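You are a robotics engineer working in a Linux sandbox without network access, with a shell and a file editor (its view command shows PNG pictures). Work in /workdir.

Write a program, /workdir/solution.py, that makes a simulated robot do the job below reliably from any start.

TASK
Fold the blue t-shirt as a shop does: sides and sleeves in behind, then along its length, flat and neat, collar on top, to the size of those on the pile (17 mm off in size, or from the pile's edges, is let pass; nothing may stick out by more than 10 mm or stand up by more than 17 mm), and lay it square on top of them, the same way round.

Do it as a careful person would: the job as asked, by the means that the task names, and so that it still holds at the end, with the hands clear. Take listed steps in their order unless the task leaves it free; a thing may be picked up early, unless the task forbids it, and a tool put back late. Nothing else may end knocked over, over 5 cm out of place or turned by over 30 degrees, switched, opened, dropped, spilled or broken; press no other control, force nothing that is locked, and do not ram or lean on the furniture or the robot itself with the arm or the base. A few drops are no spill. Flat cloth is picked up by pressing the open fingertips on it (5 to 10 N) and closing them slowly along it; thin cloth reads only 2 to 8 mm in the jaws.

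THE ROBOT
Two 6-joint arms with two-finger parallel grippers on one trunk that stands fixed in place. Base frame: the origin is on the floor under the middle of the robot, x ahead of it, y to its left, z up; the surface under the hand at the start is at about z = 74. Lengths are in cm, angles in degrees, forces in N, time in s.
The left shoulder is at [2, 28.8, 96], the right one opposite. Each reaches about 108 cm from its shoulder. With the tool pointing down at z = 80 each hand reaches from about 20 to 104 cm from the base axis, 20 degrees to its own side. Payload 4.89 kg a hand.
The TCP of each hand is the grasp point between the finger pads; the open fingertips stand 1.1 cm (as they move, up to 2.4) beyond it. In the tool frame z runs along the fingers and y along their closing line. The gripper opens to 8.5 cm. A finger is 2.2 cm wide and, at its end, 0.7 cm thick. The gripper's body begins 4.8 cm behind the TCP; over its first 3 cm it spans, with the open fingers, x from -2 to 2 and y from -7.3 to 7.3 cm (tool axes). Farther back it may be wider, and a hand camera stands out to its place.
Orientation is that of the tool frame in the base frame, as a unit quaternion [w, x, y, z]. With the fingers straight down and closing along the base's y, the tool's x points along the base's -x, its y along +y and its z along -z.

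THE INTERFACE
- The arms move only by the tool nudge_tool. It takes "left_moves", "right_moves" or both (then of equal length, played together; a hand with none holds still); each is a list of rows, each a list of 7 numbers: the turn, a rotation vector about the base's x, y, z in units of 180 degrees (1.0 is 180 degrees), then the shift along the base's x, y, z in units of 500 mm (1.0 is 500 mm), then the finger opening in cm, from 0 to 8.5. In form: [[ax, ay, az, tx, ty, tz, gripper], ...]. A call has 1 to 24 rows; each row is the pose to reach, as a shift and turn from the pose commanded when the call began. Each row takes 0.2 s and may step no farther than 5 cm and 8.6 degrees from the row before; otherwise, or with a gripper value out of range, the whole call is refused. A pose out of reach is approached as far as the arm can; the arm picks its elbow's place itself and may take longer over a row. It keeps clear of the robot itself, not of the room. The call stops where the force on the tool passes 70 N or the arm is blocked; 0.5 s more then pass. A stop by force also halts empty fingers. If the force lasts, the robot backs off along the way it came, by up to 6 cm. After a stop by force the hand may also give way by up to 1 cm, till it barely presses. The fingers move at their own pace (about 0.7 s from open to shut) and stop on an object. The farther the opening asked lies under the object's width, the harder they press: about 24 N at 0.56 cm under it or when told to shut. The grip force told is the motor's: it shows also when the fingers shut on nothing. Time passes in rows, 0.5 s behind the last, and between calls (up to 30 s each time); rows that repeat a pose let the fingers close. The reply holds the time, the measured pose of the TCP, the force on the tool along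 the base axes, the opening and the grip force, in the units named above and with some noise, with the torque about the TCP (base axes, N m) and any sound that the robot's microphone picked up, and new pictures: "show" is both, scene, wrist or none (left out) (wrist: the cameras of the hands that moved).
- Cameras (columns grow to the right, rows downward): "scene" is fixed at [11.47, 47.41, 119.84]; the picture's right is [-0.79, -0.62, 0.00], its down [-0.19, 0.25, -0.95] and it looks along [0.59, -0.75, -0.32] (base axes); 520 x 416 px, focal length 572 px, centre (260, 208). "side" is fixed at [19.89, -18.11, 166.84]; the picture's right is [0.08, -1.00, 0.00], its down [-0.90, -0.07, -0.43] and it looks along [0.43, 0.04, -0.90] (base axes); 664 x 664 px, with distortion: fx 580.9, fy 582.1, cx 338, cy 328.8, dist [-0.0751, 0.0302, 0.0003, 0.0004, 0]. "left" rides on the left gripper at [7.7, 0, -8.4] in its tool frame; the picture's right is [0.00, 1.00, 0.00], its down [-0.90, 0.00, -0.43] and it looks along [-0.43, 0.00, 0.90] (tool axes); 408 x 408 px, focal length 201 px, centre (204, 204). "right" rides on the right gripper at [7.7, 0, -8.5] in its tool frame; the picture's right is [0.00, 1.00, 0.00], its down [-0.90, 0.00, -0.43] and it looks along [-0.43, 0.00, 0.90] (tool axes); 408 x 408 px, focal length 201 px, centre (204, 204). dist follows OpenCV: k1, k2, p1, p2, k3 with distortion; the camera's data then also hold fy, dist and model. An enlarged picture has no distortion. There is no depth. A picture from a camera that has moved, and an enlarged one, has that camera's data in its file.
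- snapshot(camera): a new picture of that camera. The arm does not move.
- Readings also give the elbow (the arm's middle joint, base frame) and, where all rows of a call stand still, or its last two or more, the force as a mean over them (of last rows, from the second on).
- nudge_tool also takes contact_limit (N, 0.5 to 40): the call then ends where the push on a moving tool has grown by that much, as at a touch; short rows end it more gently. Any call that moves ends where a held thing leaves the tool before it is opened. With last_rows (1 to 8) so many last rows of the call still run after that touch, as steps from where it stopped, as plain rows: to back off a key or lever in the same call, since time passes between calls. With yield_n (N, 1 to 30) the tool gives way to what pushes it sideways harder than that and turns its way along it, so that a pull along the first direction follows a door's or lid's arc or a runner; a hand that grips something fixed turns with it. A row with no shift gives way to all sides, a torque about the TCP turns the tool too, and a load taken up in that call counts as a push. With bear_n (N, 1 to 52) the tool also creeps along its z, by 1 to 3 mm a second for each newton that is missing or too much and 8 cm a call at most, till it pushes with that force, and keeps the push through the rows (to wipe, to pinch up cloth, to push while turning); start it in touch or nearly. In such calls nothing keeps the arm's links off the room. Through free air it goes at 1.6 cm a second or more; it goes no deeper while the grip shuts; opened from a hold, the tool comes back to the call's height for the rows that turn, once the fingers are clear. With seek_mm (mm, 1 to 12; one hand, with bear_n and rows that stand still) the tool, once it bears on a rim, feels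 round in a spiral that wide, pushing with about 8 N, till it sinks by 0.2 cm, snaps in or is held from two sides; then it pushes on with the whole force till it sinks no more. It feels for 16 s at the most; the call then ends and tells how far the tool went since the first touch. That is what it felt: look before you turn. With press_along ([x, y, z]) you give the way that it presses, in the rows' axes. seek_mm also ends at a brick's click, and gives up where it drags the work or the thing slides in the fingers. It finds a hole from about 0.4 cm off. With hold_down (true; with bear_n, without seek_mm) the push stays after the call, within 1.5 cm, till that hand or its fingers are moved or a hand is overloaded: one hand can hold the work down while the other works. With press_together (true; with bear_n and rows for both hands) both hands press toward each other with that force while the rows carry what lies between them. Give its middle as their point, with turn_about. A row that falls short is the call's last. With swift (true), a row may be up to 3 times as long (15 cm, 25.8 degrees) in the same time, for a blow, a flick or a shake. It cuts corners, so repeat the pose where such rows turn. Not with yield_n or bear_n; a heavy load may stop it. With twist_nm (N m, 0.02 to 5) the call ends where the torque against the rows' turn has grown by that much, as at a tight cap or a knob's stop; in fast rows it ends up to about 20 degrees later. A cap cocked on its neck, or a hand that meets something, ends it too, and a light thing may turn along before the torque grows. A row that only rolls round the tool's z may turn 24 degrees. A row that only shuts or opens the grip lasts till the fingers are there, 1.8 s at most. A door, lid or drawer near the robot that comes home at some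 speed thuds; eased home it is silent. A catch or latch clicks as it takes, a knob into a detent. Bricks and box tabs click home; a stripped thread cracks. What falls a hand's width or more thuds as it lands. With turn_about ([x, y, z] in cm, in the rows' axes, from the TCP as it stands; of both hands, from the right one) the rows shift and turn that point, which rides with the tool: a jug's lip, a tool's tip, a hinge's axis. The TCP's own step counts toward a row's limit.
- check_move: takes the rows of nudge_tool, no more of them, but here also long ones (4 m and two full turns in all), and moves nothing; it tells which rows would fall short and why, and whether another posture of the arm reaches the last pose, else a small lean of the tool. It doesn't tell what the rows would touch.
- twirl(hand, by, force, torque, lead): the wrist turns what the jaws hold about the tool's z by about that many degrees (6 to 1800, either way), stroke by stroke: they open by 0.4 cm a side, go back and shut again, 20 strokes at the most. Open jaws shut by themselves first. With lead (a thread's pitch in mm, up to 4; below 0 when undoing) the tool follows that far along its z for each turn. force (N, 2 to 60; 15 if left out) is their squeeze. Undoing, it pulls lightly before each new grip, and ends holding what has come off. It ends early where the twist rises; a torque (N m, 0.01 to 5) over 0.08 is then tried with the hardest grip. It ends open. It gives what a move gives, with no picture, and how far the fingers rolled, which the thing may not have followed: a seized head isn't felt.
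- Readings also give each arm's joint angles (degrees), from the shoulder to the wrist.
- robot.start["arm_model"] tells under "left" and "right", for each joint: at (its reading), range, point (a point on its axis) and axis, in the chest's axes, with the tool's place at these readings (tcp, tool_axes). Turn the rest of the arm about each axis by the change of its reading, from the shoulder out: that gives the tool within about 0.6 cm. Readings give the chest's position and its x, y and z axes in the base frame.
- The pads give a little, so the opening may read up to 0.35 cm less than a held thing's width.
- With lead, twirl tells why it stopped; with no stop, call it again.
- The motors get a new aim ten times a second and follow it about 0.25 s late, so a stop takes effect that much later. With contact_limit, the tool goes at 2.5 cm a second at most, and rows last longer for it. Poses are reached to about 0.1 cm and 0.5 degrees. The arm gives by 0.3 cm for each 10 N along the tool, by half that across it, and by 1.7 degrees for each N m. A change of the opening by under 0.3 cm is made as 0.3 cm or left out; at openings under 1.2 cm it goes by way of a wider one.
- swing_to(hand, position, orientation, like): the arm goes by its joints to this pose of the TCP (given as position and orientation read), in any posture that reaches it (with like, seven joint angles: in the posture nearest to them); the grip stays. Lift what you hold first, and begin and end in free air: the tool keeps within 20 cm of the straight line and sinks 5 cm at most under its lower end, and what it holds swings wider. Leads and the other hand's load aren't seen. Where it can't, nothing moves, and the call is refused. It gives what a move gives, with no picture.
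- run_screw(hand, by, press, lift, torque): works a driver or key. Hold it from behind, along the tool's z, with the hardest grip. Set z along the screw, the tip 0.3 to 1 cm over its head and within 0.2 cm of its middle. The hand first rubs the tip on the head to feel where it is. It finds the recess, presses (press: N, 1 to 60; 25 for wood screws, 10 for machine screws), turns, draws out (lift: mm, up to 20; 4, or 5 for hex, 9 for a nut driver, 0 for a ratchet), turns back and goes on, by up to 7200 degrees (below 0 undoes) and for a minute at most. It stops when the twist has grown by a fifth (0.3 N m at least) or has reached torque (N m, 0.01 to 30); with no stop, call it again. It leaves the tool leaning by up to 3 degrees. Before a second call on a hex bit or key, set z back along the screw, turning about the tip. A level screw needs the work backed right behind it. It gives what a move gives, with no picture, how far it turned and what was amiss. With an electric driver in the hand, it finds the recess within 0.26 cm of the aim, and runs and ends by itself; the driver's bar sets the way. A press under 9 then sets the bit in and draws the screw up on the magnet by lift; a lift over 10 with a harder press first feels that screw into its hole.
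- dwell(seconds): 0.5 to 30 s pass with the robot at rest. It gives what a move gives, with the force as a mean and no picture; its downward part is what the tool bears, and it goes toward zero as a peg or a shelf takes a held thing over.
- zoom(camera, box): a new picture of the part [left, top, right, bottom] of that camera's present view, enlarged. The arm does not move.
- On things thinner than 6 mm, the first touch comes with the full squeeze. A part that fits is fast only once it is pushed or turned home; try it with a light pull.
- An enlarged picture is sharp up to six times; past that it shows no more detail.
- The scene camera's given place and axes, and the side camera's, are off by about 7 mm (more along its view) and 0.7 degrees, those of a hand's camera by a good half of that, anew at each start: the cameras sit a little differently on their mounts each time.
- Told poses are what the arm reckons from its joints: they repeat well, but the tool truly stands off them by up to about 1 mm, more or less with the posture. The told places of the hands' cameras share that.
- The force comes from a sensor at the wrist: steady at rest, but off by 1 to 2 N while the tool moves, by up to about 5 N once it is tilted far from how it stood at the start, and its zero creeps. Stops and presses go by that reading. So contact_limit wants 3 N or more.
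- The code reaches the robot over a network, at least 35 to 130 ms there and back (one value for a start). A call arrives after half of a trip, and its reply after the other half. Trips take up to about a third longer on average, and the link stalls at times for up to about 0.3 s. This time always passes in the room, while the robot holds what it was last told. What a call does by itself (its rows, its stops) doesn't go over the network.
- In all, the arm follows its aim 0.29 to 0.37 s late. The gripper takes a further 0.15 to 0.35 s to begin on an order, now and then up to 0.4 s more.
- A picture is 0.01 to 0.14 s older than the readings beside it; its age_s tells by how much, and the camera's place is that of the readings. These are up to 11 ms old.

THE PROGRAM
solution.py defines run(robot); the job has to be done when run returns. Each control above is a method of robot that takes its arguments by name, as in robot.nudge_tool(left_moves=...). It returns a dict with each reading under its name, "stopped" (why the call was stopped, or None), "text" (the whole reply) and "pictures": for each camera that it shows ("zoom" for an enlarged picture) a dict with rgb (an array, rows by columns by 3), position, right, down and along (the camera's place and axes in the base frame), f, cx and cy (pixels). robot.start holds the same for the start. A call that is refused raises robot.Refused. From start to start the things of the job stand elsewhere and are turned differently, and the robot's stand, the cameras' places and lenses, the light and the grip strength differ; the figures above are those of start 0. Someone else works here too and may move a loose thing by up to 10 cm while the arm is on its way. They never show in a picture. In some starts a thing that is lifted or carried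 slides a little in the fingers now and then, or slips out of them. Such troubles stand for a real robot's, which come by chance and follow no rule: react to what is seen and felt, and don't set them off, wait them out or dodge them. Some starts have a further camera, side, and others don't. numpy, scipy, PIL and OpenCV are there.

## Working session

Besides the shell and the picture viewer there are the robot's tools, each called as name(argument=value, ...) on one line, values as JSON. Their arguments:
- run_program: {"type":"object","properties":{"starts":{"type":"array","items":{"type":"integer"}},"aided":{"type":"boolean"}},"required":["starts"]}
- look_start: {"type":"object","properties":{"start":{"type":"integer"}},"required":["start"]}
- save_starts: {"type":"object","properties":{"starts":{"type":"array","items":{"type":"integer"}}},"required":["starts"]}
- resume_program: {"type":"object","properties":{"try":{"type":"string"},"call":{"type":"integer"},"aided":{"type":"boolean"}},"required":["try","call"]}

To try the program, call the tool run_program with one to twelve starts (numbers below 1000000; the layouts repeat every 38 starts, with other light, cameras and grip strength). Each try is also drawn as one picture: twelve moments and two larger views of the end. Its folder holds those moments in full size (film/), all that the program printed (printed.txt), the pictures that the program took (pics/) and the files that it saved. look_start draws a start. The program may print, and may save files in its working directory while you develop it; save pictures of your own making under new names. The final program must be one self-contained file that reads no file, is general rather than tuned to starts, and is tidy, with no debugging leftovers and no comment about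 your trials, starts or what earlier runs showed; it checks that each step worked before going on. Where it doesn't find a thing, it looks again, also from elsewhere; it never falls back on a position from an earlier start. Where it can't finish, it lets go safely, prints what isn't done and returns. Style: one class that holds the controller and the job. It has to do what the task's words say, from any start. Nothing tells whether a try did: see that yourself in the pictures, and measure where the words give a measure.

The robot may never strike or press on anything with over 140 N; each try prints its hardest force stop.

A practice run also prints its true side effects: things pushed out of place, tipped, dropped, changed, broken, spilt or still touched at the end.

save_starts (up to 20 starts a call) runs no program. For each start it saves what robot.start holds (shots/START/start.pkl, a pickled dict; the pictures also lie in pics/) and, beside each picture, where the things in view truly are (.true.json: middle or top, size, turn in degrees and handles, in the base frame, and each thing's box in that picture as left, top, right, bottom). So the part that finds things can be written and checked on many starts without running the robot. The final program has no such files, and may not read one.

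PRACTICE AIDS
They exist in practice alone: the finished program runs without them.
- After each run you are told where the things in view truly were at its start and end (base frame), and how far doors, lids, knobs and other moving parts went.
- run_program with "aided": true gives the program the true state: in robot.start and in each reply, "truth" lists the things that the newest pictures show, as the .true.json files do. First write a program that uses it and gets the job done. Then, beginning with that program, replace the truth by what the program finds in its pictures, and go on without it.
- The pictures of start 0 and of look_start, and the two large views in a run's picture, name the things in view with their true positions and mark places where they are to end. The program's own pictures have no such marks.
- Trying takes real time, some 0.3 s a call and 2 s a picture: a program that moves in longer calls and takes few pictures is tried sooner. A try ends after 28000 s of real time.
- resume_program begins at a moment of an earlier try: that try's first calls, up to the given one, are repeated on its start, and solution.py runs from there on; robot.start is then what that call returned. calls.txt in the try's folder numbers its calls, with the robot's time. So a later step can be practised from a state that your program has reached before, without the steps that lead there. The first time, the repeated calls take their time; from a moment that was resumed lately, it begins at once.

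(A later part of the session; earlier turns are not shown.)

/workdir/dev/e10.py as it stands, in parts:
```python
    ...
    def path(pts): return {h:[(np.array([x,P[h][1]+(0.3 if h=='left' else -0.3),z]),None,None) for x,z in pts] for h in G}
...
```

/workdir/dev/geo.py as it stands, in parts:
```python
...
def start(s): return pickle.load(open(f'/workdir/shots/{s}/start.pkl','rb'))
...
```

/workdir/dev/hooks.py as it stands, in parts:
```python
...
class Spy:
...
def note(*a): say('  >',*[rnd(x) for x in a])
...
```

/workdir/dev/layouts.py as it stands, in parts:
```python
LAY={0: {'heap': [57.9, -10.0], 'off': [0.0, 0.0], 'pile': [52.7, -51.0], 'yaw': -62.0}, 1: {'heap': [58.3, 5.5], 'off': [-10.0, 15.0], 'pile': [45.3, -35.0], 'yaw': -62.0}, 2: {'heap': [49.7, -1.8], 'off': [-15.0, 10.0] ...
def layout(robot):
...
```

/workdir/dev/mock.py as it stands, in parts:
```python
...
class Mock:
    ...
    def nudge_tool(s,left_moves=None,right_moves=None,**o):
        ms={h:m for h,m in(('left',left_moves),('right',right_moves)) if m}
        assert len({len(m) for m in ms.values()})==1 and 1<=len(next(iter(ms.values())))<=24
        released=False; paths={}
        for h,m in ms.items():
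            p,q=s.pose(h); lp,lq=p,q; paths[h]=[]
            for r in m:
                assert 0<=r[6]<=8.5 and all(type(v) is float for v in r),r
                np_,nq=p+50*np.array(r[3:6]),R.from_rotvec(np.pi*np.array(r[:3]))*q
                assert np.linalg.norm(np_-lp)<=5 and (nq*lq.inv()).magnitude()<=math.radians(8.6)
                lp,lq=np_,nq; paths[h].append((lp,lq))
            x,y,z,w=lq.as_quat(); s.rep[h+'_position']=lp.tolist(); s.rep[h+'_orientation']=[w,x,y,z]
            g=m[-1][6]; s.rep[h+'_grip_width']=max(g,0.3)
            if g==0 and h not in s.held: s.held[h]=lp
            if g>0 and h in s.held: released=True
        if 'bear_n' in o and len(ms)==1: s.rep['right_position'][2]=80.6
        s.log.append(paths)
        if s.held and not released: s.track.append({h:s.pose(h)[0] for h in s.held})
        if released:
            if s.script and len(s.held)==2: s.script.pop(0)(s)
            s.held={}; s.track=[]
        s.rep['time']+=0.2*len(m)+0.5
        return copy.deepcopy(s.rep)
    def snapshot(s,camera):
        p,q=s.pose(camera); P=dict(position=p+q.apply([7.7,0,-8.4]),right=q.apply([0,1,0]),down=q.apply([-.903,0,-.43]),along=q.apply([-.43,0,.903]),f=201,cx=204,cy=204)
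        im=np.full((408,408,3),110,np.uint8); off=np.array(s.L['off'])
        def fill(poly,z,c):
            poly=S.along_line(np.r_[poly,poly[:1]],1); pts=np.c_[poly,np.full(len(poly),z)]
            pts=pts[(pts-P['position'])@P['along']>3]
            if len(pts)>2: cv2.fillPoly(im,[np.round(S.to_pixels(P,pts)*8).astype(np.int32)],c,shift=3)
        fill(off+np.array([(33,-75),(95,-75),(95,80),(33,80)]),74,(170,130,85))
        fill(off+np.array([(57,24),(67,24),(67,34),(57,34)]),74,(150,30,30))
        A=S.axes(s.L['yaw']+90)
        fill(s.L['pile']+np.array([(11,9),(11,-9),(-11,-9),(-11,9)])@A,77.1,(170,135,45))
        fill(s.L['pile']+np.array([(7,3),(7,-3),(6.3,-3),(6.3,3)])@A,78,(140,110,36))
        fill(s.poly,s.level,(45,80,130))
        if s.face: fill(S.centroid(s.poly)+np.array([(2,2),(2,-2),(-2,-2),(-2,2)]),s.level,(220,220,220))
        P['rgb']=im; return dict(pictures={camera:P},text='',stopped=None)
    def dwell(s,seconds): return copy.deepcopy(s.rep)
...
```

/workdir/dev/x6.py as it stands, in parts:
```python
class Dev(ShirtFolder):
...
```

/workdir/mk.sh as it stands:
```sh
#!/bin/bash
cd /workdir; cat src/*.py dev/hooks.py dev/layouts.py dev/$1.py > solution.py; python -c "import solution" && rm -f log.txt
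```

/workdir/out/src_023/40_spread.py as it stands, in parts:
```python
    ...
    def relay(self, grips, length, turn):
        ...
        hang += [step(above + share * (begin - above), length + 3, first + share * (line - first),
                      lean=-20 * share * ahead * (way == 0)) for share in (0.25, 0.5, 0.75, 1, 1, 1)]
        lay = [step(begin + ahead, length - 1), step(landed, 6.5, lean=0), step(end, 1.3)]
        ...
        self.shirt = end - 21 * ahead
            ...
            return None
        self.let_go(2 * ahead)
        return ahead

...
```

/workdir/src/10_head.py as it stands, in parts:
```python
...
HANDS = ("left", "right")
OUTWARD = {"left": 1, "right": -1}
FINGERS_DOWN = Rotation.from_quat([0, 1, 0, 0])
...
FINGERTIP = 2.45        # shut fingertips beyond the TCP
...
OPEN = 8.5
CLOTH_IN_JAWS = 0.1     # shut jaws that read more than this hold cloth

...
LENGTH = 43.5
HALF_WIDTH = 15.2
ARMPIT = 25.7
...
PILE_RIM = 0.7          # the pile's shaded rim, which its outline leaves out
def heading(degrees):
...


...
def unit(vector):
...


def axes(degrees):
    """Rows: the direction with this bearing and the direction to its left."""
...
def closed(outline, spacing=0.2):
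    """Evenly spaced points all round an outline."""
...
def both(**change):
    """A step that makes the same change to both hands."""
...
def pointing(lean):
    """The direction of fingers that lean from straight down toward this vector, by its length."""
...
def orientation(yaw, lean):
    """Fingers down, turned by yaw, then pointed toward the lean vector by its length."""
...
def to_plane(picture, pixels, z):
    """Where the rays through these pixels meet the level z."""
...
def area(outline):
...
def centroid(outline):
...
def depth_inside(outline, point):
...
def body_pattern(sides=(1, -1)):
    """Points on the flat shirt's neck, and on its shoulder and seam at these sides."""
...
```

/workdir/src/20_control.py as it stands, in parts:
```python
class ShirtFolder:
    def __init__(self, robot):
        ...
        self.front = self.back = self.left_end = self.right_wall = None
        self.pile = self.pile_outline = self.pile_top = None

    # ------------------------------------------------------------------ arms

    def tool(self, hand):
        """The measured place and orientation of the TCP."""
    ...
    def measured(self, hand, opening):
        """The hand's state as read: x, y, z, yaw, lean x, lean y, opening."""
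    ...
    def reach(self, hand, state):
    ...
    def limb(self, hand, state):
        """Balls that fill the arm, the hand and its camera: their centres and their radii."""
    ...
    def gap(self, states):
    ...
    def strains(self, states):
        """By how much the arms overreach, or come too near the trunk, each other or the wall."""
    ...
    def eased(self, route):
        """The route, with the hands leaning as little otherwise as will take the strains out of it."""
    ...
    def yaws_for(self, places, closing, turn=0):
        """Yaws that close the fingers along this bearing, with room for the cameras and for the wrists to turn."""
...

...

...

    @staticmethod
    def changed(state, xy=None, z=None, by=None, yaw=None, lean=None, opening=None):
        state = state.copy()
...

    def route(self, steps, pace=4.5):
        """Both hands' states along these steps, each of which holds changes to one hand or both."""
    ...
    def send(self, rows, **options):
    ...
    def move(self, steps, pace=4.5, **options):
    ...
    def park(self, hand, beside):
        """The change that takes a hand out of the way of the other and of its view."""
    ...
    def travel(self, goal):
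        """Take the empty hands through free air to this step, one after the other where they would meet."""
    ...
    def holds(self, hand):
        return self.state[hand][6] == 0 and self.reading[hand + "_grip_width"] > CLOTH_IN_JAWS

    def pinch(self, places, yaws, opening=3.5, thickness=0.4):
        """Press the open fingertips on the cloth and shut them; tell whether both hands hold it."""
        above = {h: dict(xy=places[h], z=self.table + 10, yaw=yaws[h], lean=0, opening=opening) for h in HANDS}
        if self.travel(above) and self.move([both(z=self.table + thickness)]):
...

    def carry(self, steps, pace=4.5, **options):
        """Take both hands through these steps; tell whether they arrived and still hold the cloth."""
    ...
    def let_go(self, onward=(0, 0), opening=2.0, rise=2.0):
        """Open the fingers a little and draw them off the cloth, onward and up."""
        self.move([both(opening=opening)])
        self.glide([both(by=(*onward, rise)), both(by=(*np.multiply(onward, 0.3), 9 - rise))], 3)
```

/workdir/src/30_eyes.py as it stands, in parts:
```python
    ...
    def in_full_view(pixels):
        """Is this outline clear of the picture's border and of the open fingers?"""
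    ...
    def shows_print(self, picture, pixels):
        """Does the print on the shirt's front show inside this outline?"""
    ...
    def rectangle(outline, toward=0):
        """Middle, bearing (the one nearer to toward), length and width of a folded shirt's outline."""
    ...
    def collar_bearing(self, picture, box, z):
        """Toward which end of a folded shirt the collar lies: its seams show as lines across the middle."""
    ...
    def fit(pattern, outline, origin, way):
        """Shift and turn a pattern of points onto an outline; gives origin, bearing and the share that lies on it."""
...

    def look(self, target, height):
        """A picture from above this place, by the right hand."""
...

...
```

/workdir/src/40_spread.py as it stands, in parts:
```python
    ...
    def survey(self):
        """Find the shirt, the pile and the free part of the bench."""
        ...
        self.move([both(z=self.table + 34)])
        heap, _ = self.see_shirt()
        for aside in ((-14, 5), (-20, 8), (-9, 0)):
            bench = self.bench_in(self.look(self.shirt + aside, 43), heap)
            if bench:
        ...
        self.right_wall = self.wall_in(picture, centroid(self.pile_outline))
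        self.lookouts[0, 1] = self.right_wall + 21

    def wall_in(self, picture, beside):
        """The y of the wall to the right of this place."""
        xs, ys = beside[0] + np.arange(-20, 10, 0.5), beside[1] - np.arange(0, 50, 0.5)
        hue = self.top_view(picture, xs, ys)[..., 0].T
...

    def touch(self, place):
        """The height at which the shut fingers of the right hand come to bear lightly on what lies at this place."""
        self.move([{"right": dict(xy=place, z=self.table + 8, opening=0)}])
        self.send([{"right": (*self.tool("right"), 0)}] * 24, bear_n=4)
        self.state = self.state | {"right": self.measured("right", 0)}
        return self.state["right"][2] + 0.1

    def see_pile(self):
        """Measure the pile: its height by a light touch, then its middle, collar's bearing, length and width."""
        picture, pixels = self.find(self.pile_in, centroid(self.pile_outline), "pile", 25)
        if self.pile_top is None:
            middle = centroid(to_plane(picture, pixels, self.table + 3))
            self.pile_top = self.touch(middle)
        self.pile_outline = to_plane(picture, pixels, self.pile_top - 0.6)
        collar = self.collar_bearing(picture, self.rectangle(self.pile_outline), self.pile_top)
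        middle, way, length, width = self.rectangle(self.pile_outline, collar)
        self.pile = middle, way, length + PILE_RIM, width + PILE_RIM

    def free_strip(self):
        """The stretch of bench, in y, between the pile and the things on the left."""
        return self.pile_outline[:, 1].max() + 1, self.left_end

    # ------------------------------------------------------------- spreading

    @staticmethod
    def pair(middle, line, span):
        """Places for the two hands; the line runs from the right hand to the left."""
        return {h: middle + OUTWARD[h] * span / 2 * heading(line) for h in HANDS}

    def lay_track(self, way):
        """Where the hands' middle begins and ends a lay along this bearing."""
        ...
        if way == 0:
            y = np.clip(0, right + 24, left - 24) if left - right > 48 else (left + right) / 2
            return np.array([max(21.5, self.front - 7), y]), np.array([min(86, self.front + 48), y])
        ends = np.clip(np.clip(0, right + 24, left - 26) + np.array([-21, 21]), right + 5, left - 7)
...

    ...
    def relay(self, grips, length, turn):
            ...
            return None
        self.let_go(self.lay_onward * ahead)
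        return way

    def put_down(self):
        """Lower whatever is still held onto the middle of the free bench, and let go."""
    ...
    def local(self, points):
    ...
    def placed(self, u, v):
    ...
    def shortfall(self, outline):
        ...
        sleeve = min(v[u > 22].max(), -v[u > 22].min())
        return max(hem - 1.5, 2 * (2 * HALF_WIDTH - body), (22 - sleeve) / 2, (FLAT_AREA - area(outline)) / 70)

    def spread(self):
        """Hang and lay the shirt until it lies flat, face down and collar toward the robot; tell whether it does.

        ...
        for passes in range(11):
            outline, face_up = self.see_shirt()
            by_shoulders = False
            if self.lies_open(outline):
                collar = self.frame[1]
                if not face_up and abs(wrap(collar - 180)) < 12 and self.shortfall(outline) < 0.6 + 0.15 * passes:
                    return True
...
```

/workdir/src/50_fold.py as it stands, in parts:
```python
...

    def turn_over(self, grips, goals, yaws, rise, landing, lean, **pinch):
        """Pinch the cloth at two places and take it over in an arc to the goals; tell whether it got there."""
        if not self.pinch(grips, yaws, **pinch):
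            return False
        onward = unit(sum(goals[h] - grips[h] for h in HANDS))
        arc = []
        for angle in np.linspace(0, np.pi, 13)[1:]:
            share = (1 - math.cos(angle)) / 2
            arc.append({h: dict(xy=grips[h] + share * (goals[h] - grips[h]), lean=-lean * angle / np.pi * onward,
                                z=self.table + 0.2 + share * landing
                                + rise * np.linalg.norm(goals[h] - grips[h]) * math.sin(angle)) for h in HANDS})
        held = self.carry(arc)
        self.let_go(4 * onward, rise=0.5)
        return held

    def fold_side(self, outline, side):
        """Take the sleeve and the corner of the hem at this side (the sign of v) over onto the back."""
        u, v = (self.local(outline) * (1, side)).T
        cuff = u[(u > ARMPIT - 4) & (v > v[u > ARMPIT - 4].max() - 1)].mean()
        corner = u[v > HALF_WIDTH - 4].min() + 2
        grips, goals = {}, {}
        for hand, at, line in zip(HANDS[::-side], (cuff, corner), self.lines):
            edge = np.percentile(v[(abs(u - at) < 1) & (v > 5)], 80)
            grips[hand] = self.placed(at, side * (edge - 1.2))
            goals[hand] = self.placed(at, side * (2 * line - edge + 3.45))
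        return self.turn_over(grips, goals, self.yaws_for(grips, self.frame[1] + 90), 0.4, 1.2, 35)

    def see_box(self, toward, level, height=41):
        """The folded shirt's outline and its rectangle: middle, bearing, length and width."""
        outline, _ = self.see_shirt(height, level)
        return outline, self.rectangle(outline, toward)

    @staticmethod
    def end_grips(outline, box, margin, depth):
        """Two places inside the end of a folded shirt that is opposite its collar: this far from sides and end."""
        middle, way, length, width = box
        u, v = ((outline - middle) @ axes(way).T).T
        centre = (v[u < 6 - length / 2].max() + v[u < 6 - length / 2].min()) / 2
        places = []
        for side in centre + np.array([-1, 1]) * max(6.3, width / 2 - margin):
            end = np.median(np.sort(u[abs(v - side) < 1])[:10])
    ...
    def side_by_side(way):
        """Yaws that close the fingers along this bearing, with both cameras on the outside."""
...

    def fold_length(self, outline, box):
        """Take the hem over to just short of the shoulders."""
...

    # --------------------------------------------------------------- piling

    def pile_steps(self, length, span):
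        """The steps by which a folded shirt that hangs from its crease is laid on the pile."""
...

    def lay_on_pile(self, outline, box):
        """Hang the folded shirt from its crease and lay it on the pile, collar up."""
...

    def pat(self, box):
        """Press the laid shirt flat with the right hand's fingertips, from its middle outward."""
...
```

View /workdir/out/a.png

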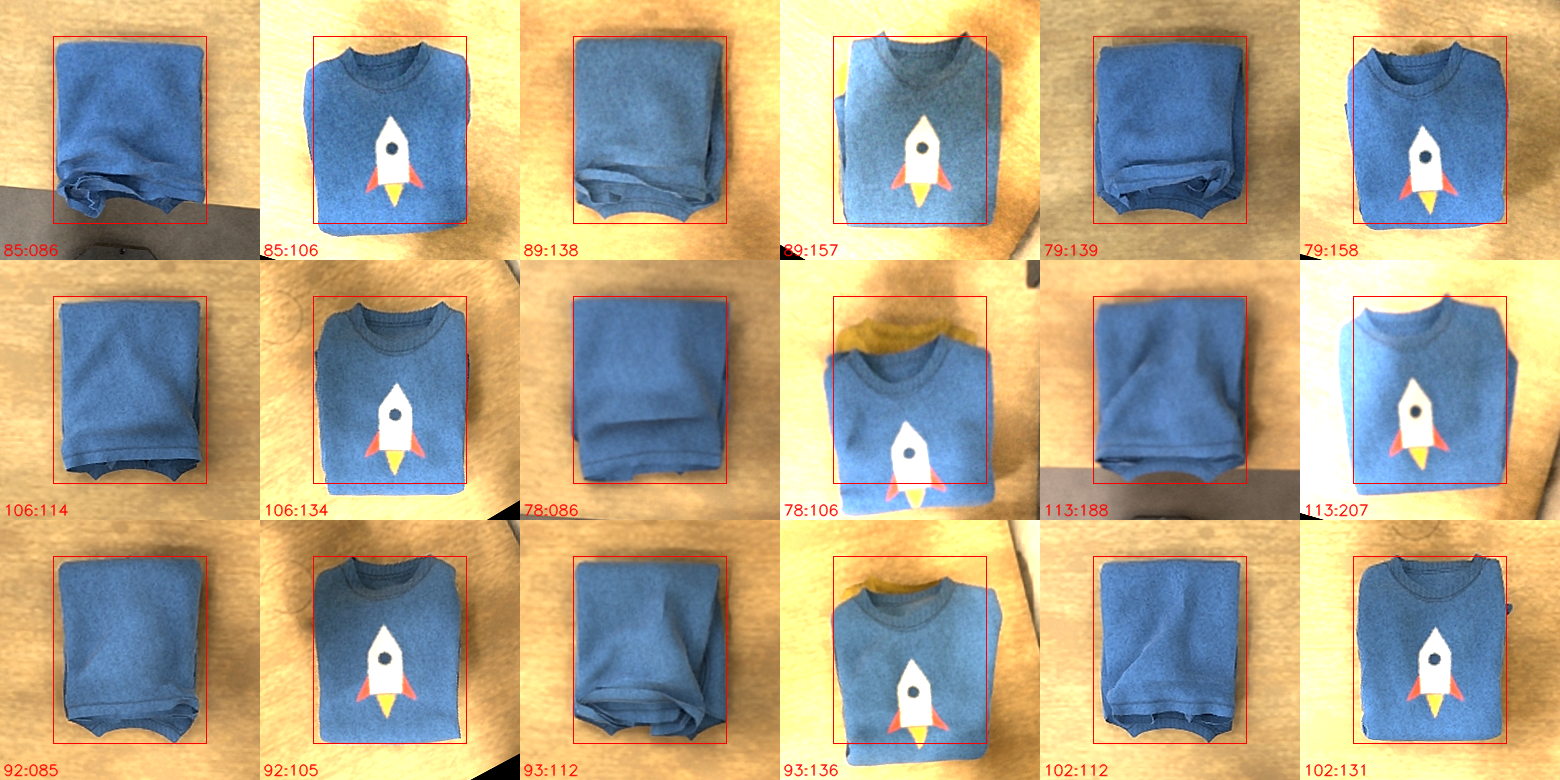

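```bash
cd /workdir; grep -h '> bench' runs/024_start*/log.txt | cut -c1-140; grep -h -B1 'nudg touch' runs/024_start{78,85,93,102}/log.txt | cut -c1-150;  grep -h '> bench' runs/023_start*/log.txt | cut -c1-140
```

```text
  > bench 38.69 99.19 29.4 -68.75 [5.0, 5.0] pile [68.23, -38.77] 0.0 21.33 17.83 78.98 [68.4, -38.9] -1.0
  > bench 23.45 84.45 29.1 -69.47 [-10.0, 5.0] pile [54.42, -46.07] -29.0 22.04 18.52 78.94 [55.1, -45.8] -31.0
  > bench 18.69 80.19 20.01 -79.3 [-15.0, -5.0] pile [45.96, -48.68] 1.5 21.79 18.17 79.19 [46.4, -48.9] 1.0
  > bench 47.58 109.58 39.8 -59.66 [15.0, 15.0] pile [69.03, -39.89] 17.5 22.39 18.66 78.29 [69.5, -39.7] 16.0
  > bench 33.1 94.1 24.03 -74.46 [0.0, 0.0] pile [52.39, -51.52] 30.0 21.31 17.81 79.02 [52.7, -51.0] 28.0
  > bench 16.89 78.89 35.12 -64.9 [-15.0, 10.0] pile [52.93, -45.61] 4.0 22.31 18.58 79.2 [54.2, -45.6] 2.0
  > bench 23.87 84.37 39.09 -58.89 [-10.0, 15.0] pile [59.82, -28.24] 15.5 21.39 17.99 78.68 [60.1, -28.1] 15.0
  > bench 47.26 108.76 29.18 -69.61 [15.0, 5.0] pile [72.87, -38.9] 19.0 21.71 18.0 78.81 [74.0, -38.9] 17.0
  > bench 33.01 95.01 34.62 -64.38 [0.0, 10.0] pile [67.5, -42.91] 31.0 22.15 19.27 78.38 [67.6, -42.6] 31.0
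  > bench 18.86 79.86 38.58 -59.57 [-15.0, 15.0] pile [37.05, -33.36] 23.0 21.13 17.62 79.23 [37.2, -33.1] 21.0
  > bench 19.21 80.21 34.04 -64.87 [-15.0, 10.0] pile [53.58, -40.98] -26.0 21.95 18.43 79.12 [53.5, -40.9] -28.0
  > bench 22.27 83.77 34.26 -64.88 [-10.0, 10.0] pile [44.55, -46.18] -11.0 21.99 18.23 79.39 [45.5, -46.1] -14.0
[10] nudg follow<touch t=14 |r [53.0, -45.6, 84.5] F1 w0.0 g22
[11] nudg touch<see_pile t=20 |r [53.0, -45.6, 81.6] F1 w0.0 g23
--
[10] nudg follow<touch t=14 |r [72.9, -39.0, 84.5] F1 w0.0 g29
[11] nudg touch<see_pile t=19 |r [72.9, -39.0, 81.2] F1 w0.0 g29
--
[10] nudg follow<touch t=12 |r [44.6, -46.2, 84.4] F0 w0.0 g18
[11] nudg touch<see_pile t=17 |r [44.6, -46.2, 81.7] F1 w0.0 g18
--
[10] nudg follow<touch t=14 |r [68.2, -38.8, 84.4] F1 w0.0 g29
[11] nudg touch<see_pile t=20 |r [68.2, -38.8, 81.3] F1 w0.0 g29
  > bench 32.92 94.92 25.47 -73.81 [0.0, 0.0] pile [52.41, -50.76] 30.0 22.82 19.05 77.75 [52.7, -51.0] 28.0
  > bench 19.37 79.87 34.12 -64.0 [-15.0, 10.0] pile [54.54, -45.84] 5.0 22.16 18.35 78.06 [54.2, -45.6] 2.0
  > bench 23.78 84.78 39.04 -59.31 [-10.0, 15.0] pile [59.86, -28.07] 15.0 22.01 18.66 78.02 [60.1, -28.1] 15.0
  > bench 48.88 109.88 29.33 -69.13 [15.0, 5.0] pile [74.01, -38.93] 18.5 21.91 18.23 78.06 [74.0, -38.9] 17.0
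  > bench 33.26 95.76 34.29 -65.51 [0.0, 10.0] pile [67.54, -42.95] 30.5 22.75 19.3 78.06 [67.6, -42.6] 31.0
  > bench 18.36 79.86 39.82 -44.51 [-15.0, 15.0] pile [36.84, -33.44] 23.0 22.41 18.61 78.05 [37.2, -33.1] 21.0
  > bench 18.95 78.95 34.98 -63.18 [-15.0, 10.0] pile [53.74, -40.52] -26.5 22.32 18.9 78.01 [53.5, -40.9] -28.0
  > bench 23.48 84.48 34.77 -64.51 [-10.0, 10.0] pile [45.46, -46.05] -12.0 22.89 18.97 77.63 [45.5, -46.1] -14.0
  > bench 38.17 99.67 29.62 -69.56 [5.0, 5.0] pile [67.75, -39.0] 0.5 22.42 18.74 77.98 [68.4, -38.9] -1.0
  > bench 23.43 83.93 28.29 -70.28 [-10.0, 5.0] pile [54.75, -46.36] -30.0 22.39 18.99 77.99 [55.1, -45.8] -31.0
  > bench 18.43 80.43 18.78 -80.24 [-15.0, -5.0] pile [45.84, -48.98] 0.5 22.39 18.72 77.99 [46.4, -48.9] 1.0
  > bench 48.82 109.82 39.4 -59.57 [15.0, 15.0] pile [69.68, -39.71] 16.5 22.28 18.68 78.04 [69.5, -39.7] 16.0
```

```bash
cd /workdir; head -c 600 runs/024_start93/calls.txt; echo; sed -n 93,98p runs/024_start93/calls.txt | cut -c1-400; cat > dev/t19.py <<'E'
import sys,os,time; sys.path[:0]=['/workdir','/workdir/dev']; os.chdir('/tmp')
import numpy as np, solution as S
from geo import start
class Rb: start=start(17)
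f=S.Dev(Rb); f.pile_lean=30; f.right_wall=-64.88; f.pile_top=79.39; f.pile=(np.array([44.5,-46.06]),-12.,21.77,18.19)
f.state={h:np.r_[46.3,-13+7.3*S.OUTWARD[h],104,-90*S.OUTWARD[h],0,0,0] for h in S.HANDS}
r=f.eased(f.route(f.pile_steps(21.05,15.1),3)); f.state=r[-1]
on=-4*S.heading(-12); r+=f.eased(f.route([S.both(by=(*on,.5)),S.both(by=(*on*.3,8.5))],3))
names=['upper','elbow','fore','w1','w2','hand','knuckle','cam']
for s in r[-10:]:
    (a,ra),(b,rb)=[f.limb(h,s[h]) for h in S.HANDS]; D=S.distance.cdist(a,b)-ra[:,None]-rb; i=np.unravel_index(D.argmin(),D.shape)
    print(np.round(s['left'][:6]),np.round(s['right'][:6]),f.strains(s).round(1),round(D.min(),1),names[i[0]%8],names[i[1]%8],round(f.reach('right',s['right']),1))
for n,L in S.LAY.items():
    P=S.closed(np.array(L['pile'])-L['off']+np.array([(11.45,9.45),(11.45,-9.45),(-11.45,-9.45),(-11.45,9.45)])@S.axes(L['yaw']+90))
    m=(P[:,0]>46)&(P[:,0]<60); print(n,L['off'][1],round(P[:,1].max(),1),round(P[m,1].max(),1) if m.any() else None,end=' | ')
E
python dev/t19.py
```

```text
1 1.4 s nudge_tool
2 3.6 s nudge_tool
3 3.7 s snapshot
4 5.4 s nudge_tool
5 5.5 s snapshot
6 8.4 s nudge_tool
7 8.4 s snapshot
8 10.3 s nudge_tool
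9 10.4 s snapshot
10 11.9 s nudge_tool
11 17.4 s nudge_tool
12 21.4 s nudge_tool
13 21.4 s snapshot
14 24.0 s nudge_tool
15 25.3 s nudge_tool
16 31.8 s nudge_tool
17 33.9 s nudge_tool
18 36.5 s nudge_tool
19 40.0 s nudge_tool
20 44.2 s nudge_tool
21 45.8 s nudge_tool
22 47.3 s nudge_tool
23 50.0 s nudge_tool
24 50.1 s snapshot
25 53.9 s nudge_tool
26 56.2 s nudge_tool
27 59.5 s nudge_tool
28 61.6 s nudge_tool
29 63.6 s nudge_tool
30 68.1 s nudge_too
93 216.4 s nudge_tool
94 218.0 s nudge_tool
95 219.7 s nudge_tool
96 220.8 s nudge_tool
97 222.4 s nudge_tool
98 224.0 s nudge_tool
[  45.  -38.   86. -102.   25.   -8.] [ 42. -53.  86.  78.  18.  -6.] [0. 0. 0. 0. 0. 0. 0. 0.] 3.2 hand w2 20.0
[  43.  -38.   84. -102.   26.  -11.] [ 40. -53.  84.  78.  14.  -4.] [0. 0. 0. 0. 0. 0. 0. 0.] 3.2 hand w2 20.0
[  41.  -38.   83. -102.   27.  -12.] [ 38. -52.  83.  78.  10.  -2.] [0. 0. 0. 0. 0. 0. 0. 0.] 3.2 hand w2 20.0
[  39.  -37.   82. -102.   23.  -11.] [ 36. -52.  82.  78.   6.   0.] [0. 0. 0. 0. 0. 0. 0. 0.] 3.2 w2 upper 20.0
[  38.  -37.   81. -102.   19.  -12.] [ 34. -52.  81.  78.   2.   2.] [0. 0. 0. 0. 0. 0. 0. 0.] 3.2 w2 upper 20.0
[  36.  -36.   81. -102.   16.  -14.] [ 32. -51.  81.  78.  -1.   3.] [0. 0. 0. 0. 0. 0. 0. 0.] 3.2 w2 upper 20.0
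[  34.  -36.   81. -102.   13.  -15.] [ 30. -51.  81.  78.  -4.   4.] [0. 0. 0. 0. 0. 0. 0. 0.] 3.2 w2 upper 20.0
[  33.  -36.   84. -102.   13.  -15.] [ 30. -51.  84.  78.  -2.   2.] [0. 0. 0. 0. 0. 0. 0. 0.] 3.2 w2 upper 20.3
[  33.  -36.   87. -102.   14.  -15.] [ 30. -51.  87.  78.  -0.   1.] [0. 0. 0. 0. 0. 0. 0. 0.] 3.2 w2 upper 21.6
[  32.  -36.   90. -102.   14.  -14.] [ 29. -51.  90.  78.  -2.  -0.] [0. 0. 0. 0. 0. 0. 0. 0.] 3.2 knuckle upper 23.9
0 0.0 -37.3 -37.3 | 1 15.0 -36.3 -36.8 | 2 10.0 -45.8 -46.5 | 3 15.0 -31.0 -36.0 | 4 10.0 -30.3 -36.8 | 5 15.0 -29.7 -30.4 | 6 -5.0 -32.5 -32.7 | 7 15.0 -30.7 -30.7 | 8 15.0 -32.2 -32.2 | 9 5.0 -31.5 -33.7 | 10 5.0 -27.8 -30.8 | 11 5.0 -38.6 -40.6 | 12 10.0 -32.9 -37.2 | 13 10.0 -38.6 -46.2 | 14 0.0 -38.3 -38.9 | 15 15.0 -35.2 -35.2 | 16 10.0 -37.2 -42.6 | 17 10.0 -44.2 -44.2 | 18 10.0 -24.9 -24.9 | 19 15.0 -28.9 -28.9 | 20 10.0 -37.0 -37.0 | 21 -25.0 -33.5 -33.5 | 22 15.0 -37.4 -37.4 | 23 15.0 -37.7 -37.7 | 24 15.0 -32.1 -32.1 | 25 15.0 -35.4 -37.2 | 26 5.0 -34.3 -34.3 | 27 0.0 -39.4 -41.0 | 28 10.0 -36.3 -36.3 | 29 5.0 -37.3 -37.3 | 30 5.0 -36.8 -37.2 | 31 10.0 -37.5 -39.4 | 32 -5.0 -34.3 -34.5 | 33 10.0 -28.2 -31.6 | 34 15.0 -30.5 -33.4 | 35 10.0 -33.8 -35.1 | 36 10.0 -39.6 -39.6 | 37 15.0 -42.5 -43.3 | 
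```

```bash
cd /workdir; sed -n '/^class Dev\|^@guarded/,$p' runs/022_start0/solution.py | head -50; python - <<'E'
import pickle
D=pickle.load(open('/workdir/runs/022_start0/cm.pkl','rb')); print(len(D)); print(D[0]); print([d for d in D if 'other arm' in d[2]][0])
E
```

```text
@guarded
def run(robot):
    import pickle
    f=ShirtFolder(robot); f.move({'left':[dict(xy=(55,20),z=105,yaw=0,lean=0)],'right':[dict(xy=(55,-20),z=105,yaw=0,lean=0)]})
    rng=np.random.default_rng(int(robot.start['left_position'][0]*100)); out=[]
    for i in range(400):
        kind=i%4
        if kind<2:   # side by side
            mid=np.array([rng.uniform(27,75),rng.uniform(-52,5)]); way=rng.uniform(-33,33); span=rng.uniform(11,15); z=rng.uniform(75,103)
            lean=rng.uniform(0,45)*heading(way)+(0,rng.uniform(-20,5)); sp=rng.uniform(0,10)
            P=f.pair(mid,way+90,span); Y=f.side_by_side(way); Ln={'left':lean-sp*heading(way+90),'right':lean}
        else:
            line=rng.choice([0,180])+rng.uniform(-18,18); span=rng.uniform(24,34); z=rng.choice([75,rng.uniform(75,118)])
            mid=np.array([rng.uniform(40,75),rng.uniform(-22,22)]); P=f.pair(mid,line,span)
            Y={h:f.yaw_for(h,P[h],line+90) for h in HANDS}; l=rng.uniform(-35,35)*heading(90)*(kind==3); Ln={h:l for h in HANDS}
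        try: poses={h:f.pose(h,np.r_[P[h],z,Y[h],Ln[h],0]) for h in HANDS}
        except RuntimeError: continue
        o={}
        for h in HANDS:
            p,q=f.tool(h); o[h+'_moves']=[[*((poses[h][1]*q.inv()).as_rotvec()/np.pi).tolist(),*((poses[h][0]-p)/50).tolist(),1.0]]
        r=robot.check_move(**o)
        if i<6: say(r)
        out.append((kind,{h:(np.r_[P[h],z],Y[h],f.lean_to_reach(h,np.r_[P[h],z],Ln[h])) for h in HANDS},r['text']))
    pickle.dump(out,open('cm.pkl','wb'))
400
(0, {'left': (array([ 33.73260583, -20.61223046,  89.84217155]), -92.83791906609464, array([ 16.19338532, -11.49838337])), 'right': (array([ 33.0015141 , -35.36043457,  89.84217155]), 87.16208093390536, array([16.33146894, -8.71284316]))}, 'every row is in reach')
(3, {'left': (array([ 58.16025538, -10.86736628, 114.54019806]), np.float64(10.493675294504357), array([-4.42228477e-16, -7.22213910e+00])), 'right': (array([ 82.69636113,  -6.32266932, 114.54019806]), np.float64(10.493675294504339), array([12.69346565,  0.17035651]))}, 'left hand would fall short: row 1 (row 1: the arm would meet the other arm; short by 3.6 cm and 1.0 degrees; another posture of the arm reaches the last pose)')
```

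```bash
cd /workdir; python - <<'E'
p='src/10_head.py'; s=open(p).read()
s=s.replace('''CLOTH_IN_JAWS = 0.1     # shut jaws that read more than this hold cloth''','''CLOTH_IN_JAWS = (0.1, 1.6)      # shut jaws that read between these hold cloth''')
s=s.replace('''        self.pile = self.pile_outline = self.pile_top = None
''','''        self.pile = self.pile_outline = self.pile_top = None
        self.outline = self.face_up = None                          # the shirt as it was last seen
        self.camera_error = np.zeros(3)                             # of the right hand's camera, in tool axes
''')
open(p,'w').write(s)

p='src/20_control.py'; s=open(p).read()
s=s.replace('''self.reading[hand + "_grip_width"] > CLOTH_IN_JAWS''','''CLOTH_IN_JAWS[0] < self.reading[hand + "_grip_width"] < CLOTH_IN_JAWS[1]''')
s=s.replace('''above = {h: dict(xy=places[h], z=self.table + 10, yaw''','''above = {h: dict(xy=places[h], z=self.table + thickness + 9, yaw''')
s=s.replace('''        self.move([both(opening=opening)])
''','''        self.move([{h: dict(opening=min(OPEN, max(opening, self.reading[h + "_grip_width"] + 1))) for h in HANDS}])
''')
open(p,'w').write(s)

p='src/30_eyes.py'; s=open(p).read()
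a=s.index('    def look(')
s=s[:a]+'''    def look(self, target, height, yaw=0):
        """A picture from above this place, by the right hand."""
        place = target + (7.7 - 0.14 * (height + 11)) * heading(yaw)
        above = dict(xy=place, z=self.table + height, yaw=yaw, lean=0, opening=OPEN)
        self.travel({"right": above, "left": self.park("left", target)})
        picture = self.robot.snapshot(camera="right")["pictures"]["right"]
        return picture | {"position": picture["position"] - self.tool("right")[1].apply(self.camera_error)}

    def find(self, detect, guess, name, height, yaw=0):
        """Look for a thing until it is in full view; gives the picture and its outline in pixels."""
        for aside in ((0, 0), (0, -25), (0, 22), (-15, -10), (12, -10)):
            target = guess + aside
            for rise in (0, 3, 8):
                picture = self.look(np.clip(target, *self.lookouts), height + rise, yaw)
                pixels = detect(picture)
                if pixels is None:
                    break
                if self.in_full_view(pixels):
                    return picture, pixels
                outline = to_plane(picture, pixels, self.table)
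                target = (outline.min(axis=0) + outline.max(axis=0)) / 2
        raise RuntimeError(f"the {name} was not found")

    def see_shirt(self, height=41, level=0.5):
        """Note the outline of the shirt, which lies at this level above the bench, and whether its front shows."""
        picture, pixels = self.find(self.shirt_in, self.shirt, "blue t-shirt", height)
        self.outline = closed(to_plane(picture, pixels, self.table + level))
        self.shirt = (self.outline.min(axis=0) + self.outline.max(axis=0)) / 2
        self.face_up = self.shows_print(picture, pixels)

'''
open(p,'w').write(s)

p='src/40_spread.py'; s=open(p).read()
s=s.replace('''        heap, _ = self.see_shirt()
''','''        self.see_shirt()
''').replace("self.look(self.shirt + aside, 43), heap)","self.look(self.shirt + aside, 43), self.outline)")
s=s.replace('''        self.lookouts[0, 1] = self.right_wall + 21
''','''        self.lookouts[0, 1] = self.right_wall + 21
        self.pile_top = self.touch(centroid(self.pile_outline))
        self.check_camera()
        self.see_pile()
''')
a=s.index('    def touch('); b=s.index('    def free_strip')
s=s[:a]+'''    def touch(self, place):
        """The height at which the shut fingers of the right hand come to bear lightly on what lies at this place."""
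        self.move([{"right": dict(xy=place, z=self.table + 7, opening=0)}])
        free = self.reading["right_contact_force"][2]
        for _ in range(6):
            self.send([{"right": (*self.tool("right"), 0)}] * 16, bear_n=6)
            if abs(self.reading["right_contact_force"][2] - free) > 3.5:
                break
        self.state = self.state | {"right": self.measured("right", 0)}
        return self.state["right"][2] + 0.15

    def check_camera(self):
        """Look at the pile from opposite sides: the two views differ by twice the camera's error."""
        for _ in range(2):
            middles = [centroid(to_plane(*self.find(self.pile_in, centroid(self.pile_outline), "pile", 27, yaw),
                                         self.pile_top - 0.6)) for yaw in (-90, 90)]
            error = axes(90) @ (middles[1] - middles[0]) / 2
            if np.linalg.norm(error) < 2:
                self.camera_error = FINGERS_DOWN.inv().apply(np.r_[error, 0])
                return

    def see_pile(self):
        """Measure the pile: its middle, its collar's bearing, its length and its width."""
        picture, pixels = self.find(self.pile_in, centroid(self.pile_outline), "pile", 27)
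        self.pile_outline = to_plane(picture, pixels, self.pile_top - 0.6)
        collar = self.collar_bearing(picture, self.rectangle(self.pile_outline), self.pile_top)
        middle, way, length, width = self.rectangle(self.pile_outline, collar)
        self.pile = middle, way, length + PILE_RIM, width + PILE_RIM

'''+s[b:]
s=s.replace('''            y = np.clip(0, right + 24, left - 24) if left - right > 48 else (left + right) / 2
            return np.array([max(21.5, self.front - 7), y]), np.array([min(86, self.front + 48), y])''','''            y = min(max(0, right + 28), left - 24)
            return np.array([max(21.5, self.front - 8), y]), np.array([min(86, self.back - 15.5), y])''')
s=s.replace("self.let_go(self.lay_onward * ahead)","self.let_go(2 * ahead)")
s=s.replace("(22 - sleeve) / 2,","(22 - sleeve) / 3,").replace("< 0.6 + 0.15 * passes","< 0.2 + 0.3 * passes")
s=s.replace('''            outline, face_up = self.see_shirt()
''','''            self.see_shirt()
            outline, face_up = self.outline, self.face_up
''')
open(p,'w').write(s)

p='src/50_fold.py'; s=open(p).read()
a=s.index('    def turn_over'); b=s.index('    @staticmethod\n    def side_by_side')
s=s[:a]+'''    def turn_over(self, grips, goals, yaws, rise, landing, lean, **pinch):
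        """Pinch the cloth at two places and take it over in an arc to the goals."""
        if not self.pinch(grips, yaws, **pinch):
            return
        onward = unit(sum(goals[h] - grips[h] for h in HANDS))
        arc = []
        for angle in np.linspace(0, np.pi, 13)[1:]:
            share = (1 - math.cos(angle)) / 2
            arc.append({h: dict(xy=grips[h] + share * (goals[h] - grips[h]), lean=-lean * angle / np.pi * onward,
                                z=self.table + 0.2 + share * landing
                                + rise * np.linalg.norm(goals[h] - grips[h]) * math.sin(angle)) for h in HANDS})
        self.carry(arc)
        self.let_go(4 * onward, rise=0.5)

    def edges(self, side, at):
        """How far the outline lies from the middle line at this side (the sign of v), at these values of u."""
        u, v = (self.local(self.outline) * (1, side)).T
        return np.array([v[np.argmin(1000 * np.maximum(abs(u - level), 0.6) - v)] for level in at])

    def fold_side(self, side):
        """Take the sleeve and the corner of the hem at this side over onto the back; tell whether they lie well."""
        def widths():
            return self.edges(1, body) + self.edges(-1, body)

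        body, open_sides = (4, 11, 18), (1, -1) if side == 1 else (-1,)
        flat = widths()
        for depth in (1.2, 1.7, 2.2):
            self.frame = self.fit(body_pattern(open_sides), self.outline, *self.frame)[:2]
            u, v = (self.local(self.outline) * (1, side)).T
            cuff = u[(u > ARMPIT - 4) & (v > v[u > ARMPIT - 4].max() - 1)].mean()
            corner = u[v > HALF_WIDTH - 4].min() + 2
            lines = self.pile[3] / 2 - np.array(self.lines)
            if side == -1:
                lines += np.clip(0.6 * (lines - self.edges(1, (cuff, corner + 2))), -0.6, 0.6)
            grips, goals = {}, {}
            for hand, at, line in zip(HANDS[::-side], (cuff, corner), lines):
                edge = np.percentile(v[(abs(u - at) < 1) & (v > 5)], 80)
                inside = edge - depth
                inside -= max(0, 4 + depth_inside(self.pile_outline, self.placed(at, side * inside)))
                grips[hand] = self.placed(at, side * inside)
                goals[hand] = self.placed(at, side * (2 * line - inside + 2.25))
            self.turn_over(grips, goals, self.yaws_for(grips, self.frame[1] + 90), 0.4, 1.2, 35)
            self.see_shirt()
            if np.abs(widths() - flat).max() > 2:
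                break
        wanted = lines.mean() * (2 if side == -1 else 1) + HALF_WIDTH * (side == 1)
        return np.abs(widths() - wanted).max() < 2.2 and self.edges(side, (26, 31, 36)).max() < lines[0] + 3

    def see_box(self, toward, level, height):
        """The folded shirt's rectangle: middle, bearing, length and width."""
        self.see_shirt(height, level)
        return self.rectangle(self.outline, toward)

    def end_grips(self, box, margin, depth):
        """Two places inside the end of the folded shirt that is opposite its collar: this far from sides and end."""
        middle, way, length, width = box
        u, v = ((self.outline - middle) @ axes(way).T).T
        centre = (v[u < 6 - length / 2].max() + v[u < 6 - length / 2].min()) / 2
        places = []
        for side in centre + np.array([-1, 1]) * max(6.3, width / 2 - margin):
            end = np.median(np.sort(u[abs(v - side) < 1])[:10])
            places.append(middle + (end + depth, side) @ axes(way))
        return dict(zip(HANDS, sorted(places, key=lambda place: -place[1])))

'''+s[b:]
a=s.index('    def fold_length'); b=s.index('    # --------------------------------------------------------------- piling')
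s=s[:a]+'''    def fold_length(self):
        """Take the hem over to just short of the shoulders; tell whether the shirt then has the pile's size."""
        box = self.rectangle(self.outline, 180)
        for depth in (1.3, 1.8, 2.3):
            grips = self.end_grips(box, 2.0, depth)
            inward = heading(box[1])
            crease = box[0] + (box[2] / 2 - self.pile[2] - 1.0) * inward
            goals = {h: grips[h] + (2 * (crease - grips[h]) @ inward - 1.75) * inward for h in HANDS}
            self.turn_over(grips, goals, self.side_by_side(box[1]), 0.37, 1.8, 30, thickness=0.6)
            box = self.see_box(180, 0.8, 36)
            if box[2] < LENGTH - 4:
                break
        return abs(box[2] + 0.4 - self.pile[2]) < 1.8 and abs(box[3] + 1.2 - self.pile[3]) < 2

'''+s[b:]
a=s.index('    def lay_on_pile'); b=s.index('    def pat(')
s=s[:a]+'''    def lay_on_pile(self, box, level):
        """Hang the folded shirt, which lies at this level, from its crease and lay it on the pile, collar up."""
        grips = self.end_grips(box, 1.9, 1.5)
        lay = self.pile_steps(box[2], np.linalg.norm(grips["left"] - grips["right"]) + 0.5)
        if not self.pinch(grips, self.side_by_side(box[1]), 3.8, level - self.table + 1.2):
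            return False
        lift = [{h: dict(xy=grips[h] + shift * heading(box[1]), z=level + height) for h in HANDS}
                for shift, height in ((0.5, 7.5), (4.5, 16.5), (6.5, 24.5), (8, 29))]
        if not (self.carry(lift + lay[:4], 3.5) and self.carry(lay[4:], 3)):
            self.put_down()
            return False
        self.let_go(-self.sweep[0] * heading(self.pile[1]), 3.0, self.sweep[1])
        self.shirt = self.pile[0]
        return True

'''+s[b:]
open(p,'w').write(s)
E
cat > dev/x6.py <<'E'
class Dev(ShirtFolder):
    shoulders=12.5; lines=(0.7,1.2); pile_lean=20; sweep=(4,0.5)
    def shortfall(s,o):
        r=super().shortfall(o); u,v=s.local(o).T
        note('open',r,*s.frame,area(o),[u[abs(v-a)<1].min() for a in (-12,0,12)],[np.ptp(v[abs(u-a)<1]) for a in (6,12,20)],v[u>22].max(),v[u>22].min()); return r
    def relay(s,g,l,t):
        r=super().relay(g,l,t); note('relay',l,t,math.dist(*g),r); return r
    def fold_side(s,side):
        r=super().fold_side(side); at=(4,12,20,28,36); note('side',r,s.edges(side,at),s.edges(1,at)+s.edges(-1,at)); return r
    def result(f,tag):
        box=f.see_box(f.pile[1],f.pile_top-f.table+1.3,28); note(tag,(box[0]-f.pile[0])@axes(f.pile[1]).T,box[1]-f.pile[1],*box[2:]); return box
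    def probe_arms(f):
        import pickle
        f.move([{'left':dict(xy=(55,0),z=105,yaw=-90,lean=0),'right':dict(xy=(55,-30),z=105,yaw=90,lean=0)}])
        rng=np.random.default_rng(int(f.robot.start['left_position'][0]*100)); out=[]
        while len(out)<350:
            mid=np.array([rng.uniform(22,42),rng.uniform(-55,-22)]); way=rng.uniform(-33,33); z=rng.uniform(79,92)
            P=f.pair(mid,way+90,rng.uniform(13,16)); Y=f.side_by_side(way)
            St={h:np.r_[P[h],z,Y[h],rng.uniform(-25,22),rng.uniform(-22,10),3] for h in HANDS}
            if not 1<f.gap(St)<9 or min(f.reach(h,St[h]) for h in HANDS)<19: continue
            o={}
            for h in HANDS:
                p,q=f.tool(h); tcp=St[h][:3]-FINGERTIP*pointing(St[h][4:6])
                o[h+'_moves']=[[*((orientation(St[h][3],St[h][4:6])*q.inv()).as_rotvec()/np.pi).tolist(),*((tcp+(dx,dy*OUTWARD[h],0)-p)/50).tolist(),3.0] for dx,dy in ((18,5),(0,0))]
            out.append((St,f.robot.r.check_move(**o)['text']))
        pickle.dump(out,open('cm.pkl','wb'))
@guarded
def run(robot):
    f=Dev(Spy(robot)); s,L=layout(robot); k=ORDER.index(s) if s in ORDER else 0
    f.shoulders=[12.5,13.8][k%2]; f.pile_lean=[20,5][k//2%2]; f.sweep=[(4,0.5),(2.5,1.5),(0,2)][k//4]
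    note('variant',s,f.shoulders,f.pile_lean,f.sweep)
    if s in (0,9) and hasattr(robot,'check_move'): f.probe_arms()
    f.survey(); note('pile',f.pile[0]-L['pile'],f.pile[1]-L['yaw']-90,*f.pile[2:],f.pile_top,f.camera_error)
    if not f.spread(): return
    for side in (1,-1): f.fold_side(side)
    r=f.fold_length(); f.see_pile(); box=f.see_box(180,1.3,28); note('package',r,*box,'pile',*f.pile)
    if box[2]>30 or not f.lay_on_pile(box,f.table): return
    box=f.result('final'); f.pat(box); box=f.result('patted')
    if k%2==0 and f.lay_on_pile(box,f.pile_top): f.result('again')
ORDER=[0,9,18,3,30,32,2,37,19,15,17,5]
E
./mk.sh x6; python dev/mock.py 0 18 32; grep -e '  >' -e Error -A0 /tmp/log.txt | grep -v '^--' | cut -c1-200 | tail -12
```

```text
EXC AttributeError("'Dev' object has no attribute 'camera_error'")
0 time 4 left 6
EXC AttributeError("'Dev' object has no attribute 'camera_error'")
18 time 3 left 6
EXC AttributeError("'Dev' object has no attribute 'camera_error'")
32 time 3 left 6
  > variant 0.0 12.5 20.0 [4.0, 0.5]
AttributeError: 'Dev' object has no attribute 'camera_error'
  > variant 18.0 12.5 5.0 [4.0, 0.5]
AttributeError: 'Dev' object has no attribute 'camera_error'
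  > variant 32.0 13.8 20.0 [2.5, 1.5]
AttributeError: 'Dev' object has no attribute 'camera_error'
```

```bash
cd /workdir; python - <<'E'
p='src/20_control.py'; s=open(p).read()
s=s.replace('''        self.pile = self.pile_outline = self.pile_top = None
''','''        self.pile = self.pile_outline = self.pile_top = None
        self.outline = self.face_up = None                          # the shirt as it was last seen
        self.camera_error = np.zeros(3)                             # of the right hand's camera, in tool axes
''')
open(p,'w').write(s)
p='dev/mock.py'; s=open(p).read()
s=s.replace("if 'bear_n' in o and len(ms)==1: s.rep['right_position'][2]=80.6","s.rep['right_contact_force']=[0,0,0]\n        if 'bear_n' in o and len(ms)==1: s.rep['right_position'][2]=80.5; s.rep['right_contact_force']=[0,0,6]")
s=s.replace("P['rgb']=im;","P['position']=P['position']+q.apply([0.9,0.3,0]); P['rgb']=im;")
open(p,'w').write(s)
E
./mk.sh x6; python dev/mock.py 0 18 32; grep -e '  >' -e Error -A0 /tmp/log.txt | grep -v '^--' | cut -c1-200 | tail -22
```

```text
0 time 187 left 0
18 time 189 left 0
32 time 164 left 0
  > again [-0.04, -0.0] 0.0 22.26 17.94
  > variant 18.0 12.5 5.0 [4.0, 0.5]
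  > pile [0.01, 0.02] 0.0 22.53 18.6 78.2 [0.99, 0.29, 0.0]
  > relay 38.0 180.0 20.91 90.0
  > relay 42.0 89.44 20.59 0.0
  > open 0.72 [87.23, 10.18] 179.93 1334.68 [0.09, 0.22, 0.36] [30.52, 30.41, 30.33] 21.19 -21.16
  > side True [8.91, 9.03, 9.03, 8.97, 8.99] [24.19, 24.23, 24.25, 29.74, 25.43]
  > side True [9.1, 8.98, 8.96, 8.86, 8.94] [18.11, 17.92, 18.0, 17.93, 18.07]
  > package True [54.71, 10.21] 180.0 21.73 17.69 pile [69.13, -28.7] -29.0 22.52 18.58
  > final [-0.07, 0.04] 0.0 22.23 17.95
  > patted [-0.08, 0.03] 0.0 22.19 17.92
  > again [-0.07, 0.04] 0.0 22.23 17.95
  > variant 32.0 13.8 20.0 [2.5, 1.5]
  > pile [0.01, -0.0] 0.0 22.53 18.6 78.2 [0.96, 0.31, 0.0]
  > relay 38.0 180.0 20.91 90.0
  > relay 42.0 89.86 20.47 0.0
  > open 0.72 [64.79, -4.52] 179.98 1334.45 [0.26, 0.26, 0.25] [30.26, 30.37, 30.4] 21.24 -21.22
  > side True [8.99, 8.99, 8.93, 9.02, 9.02] [24.16, 24.12, 24.09, 29.75, 25.42]
  > side True [9.11, 9.18, 8.98, 9.01, 9.01] [17.96, 18.15, 17.82, 17.94, 17.93]
  > package True [32.33, -4.51] 180.0 21.82 17.67 pile [46.41, -48.91] 1.0 22.54 18.65
  > final [-0.07, 0.01] 0.0 22.27 18.03
  > patted [-0.06, 0.02] 0.0 22.29 18.03
```

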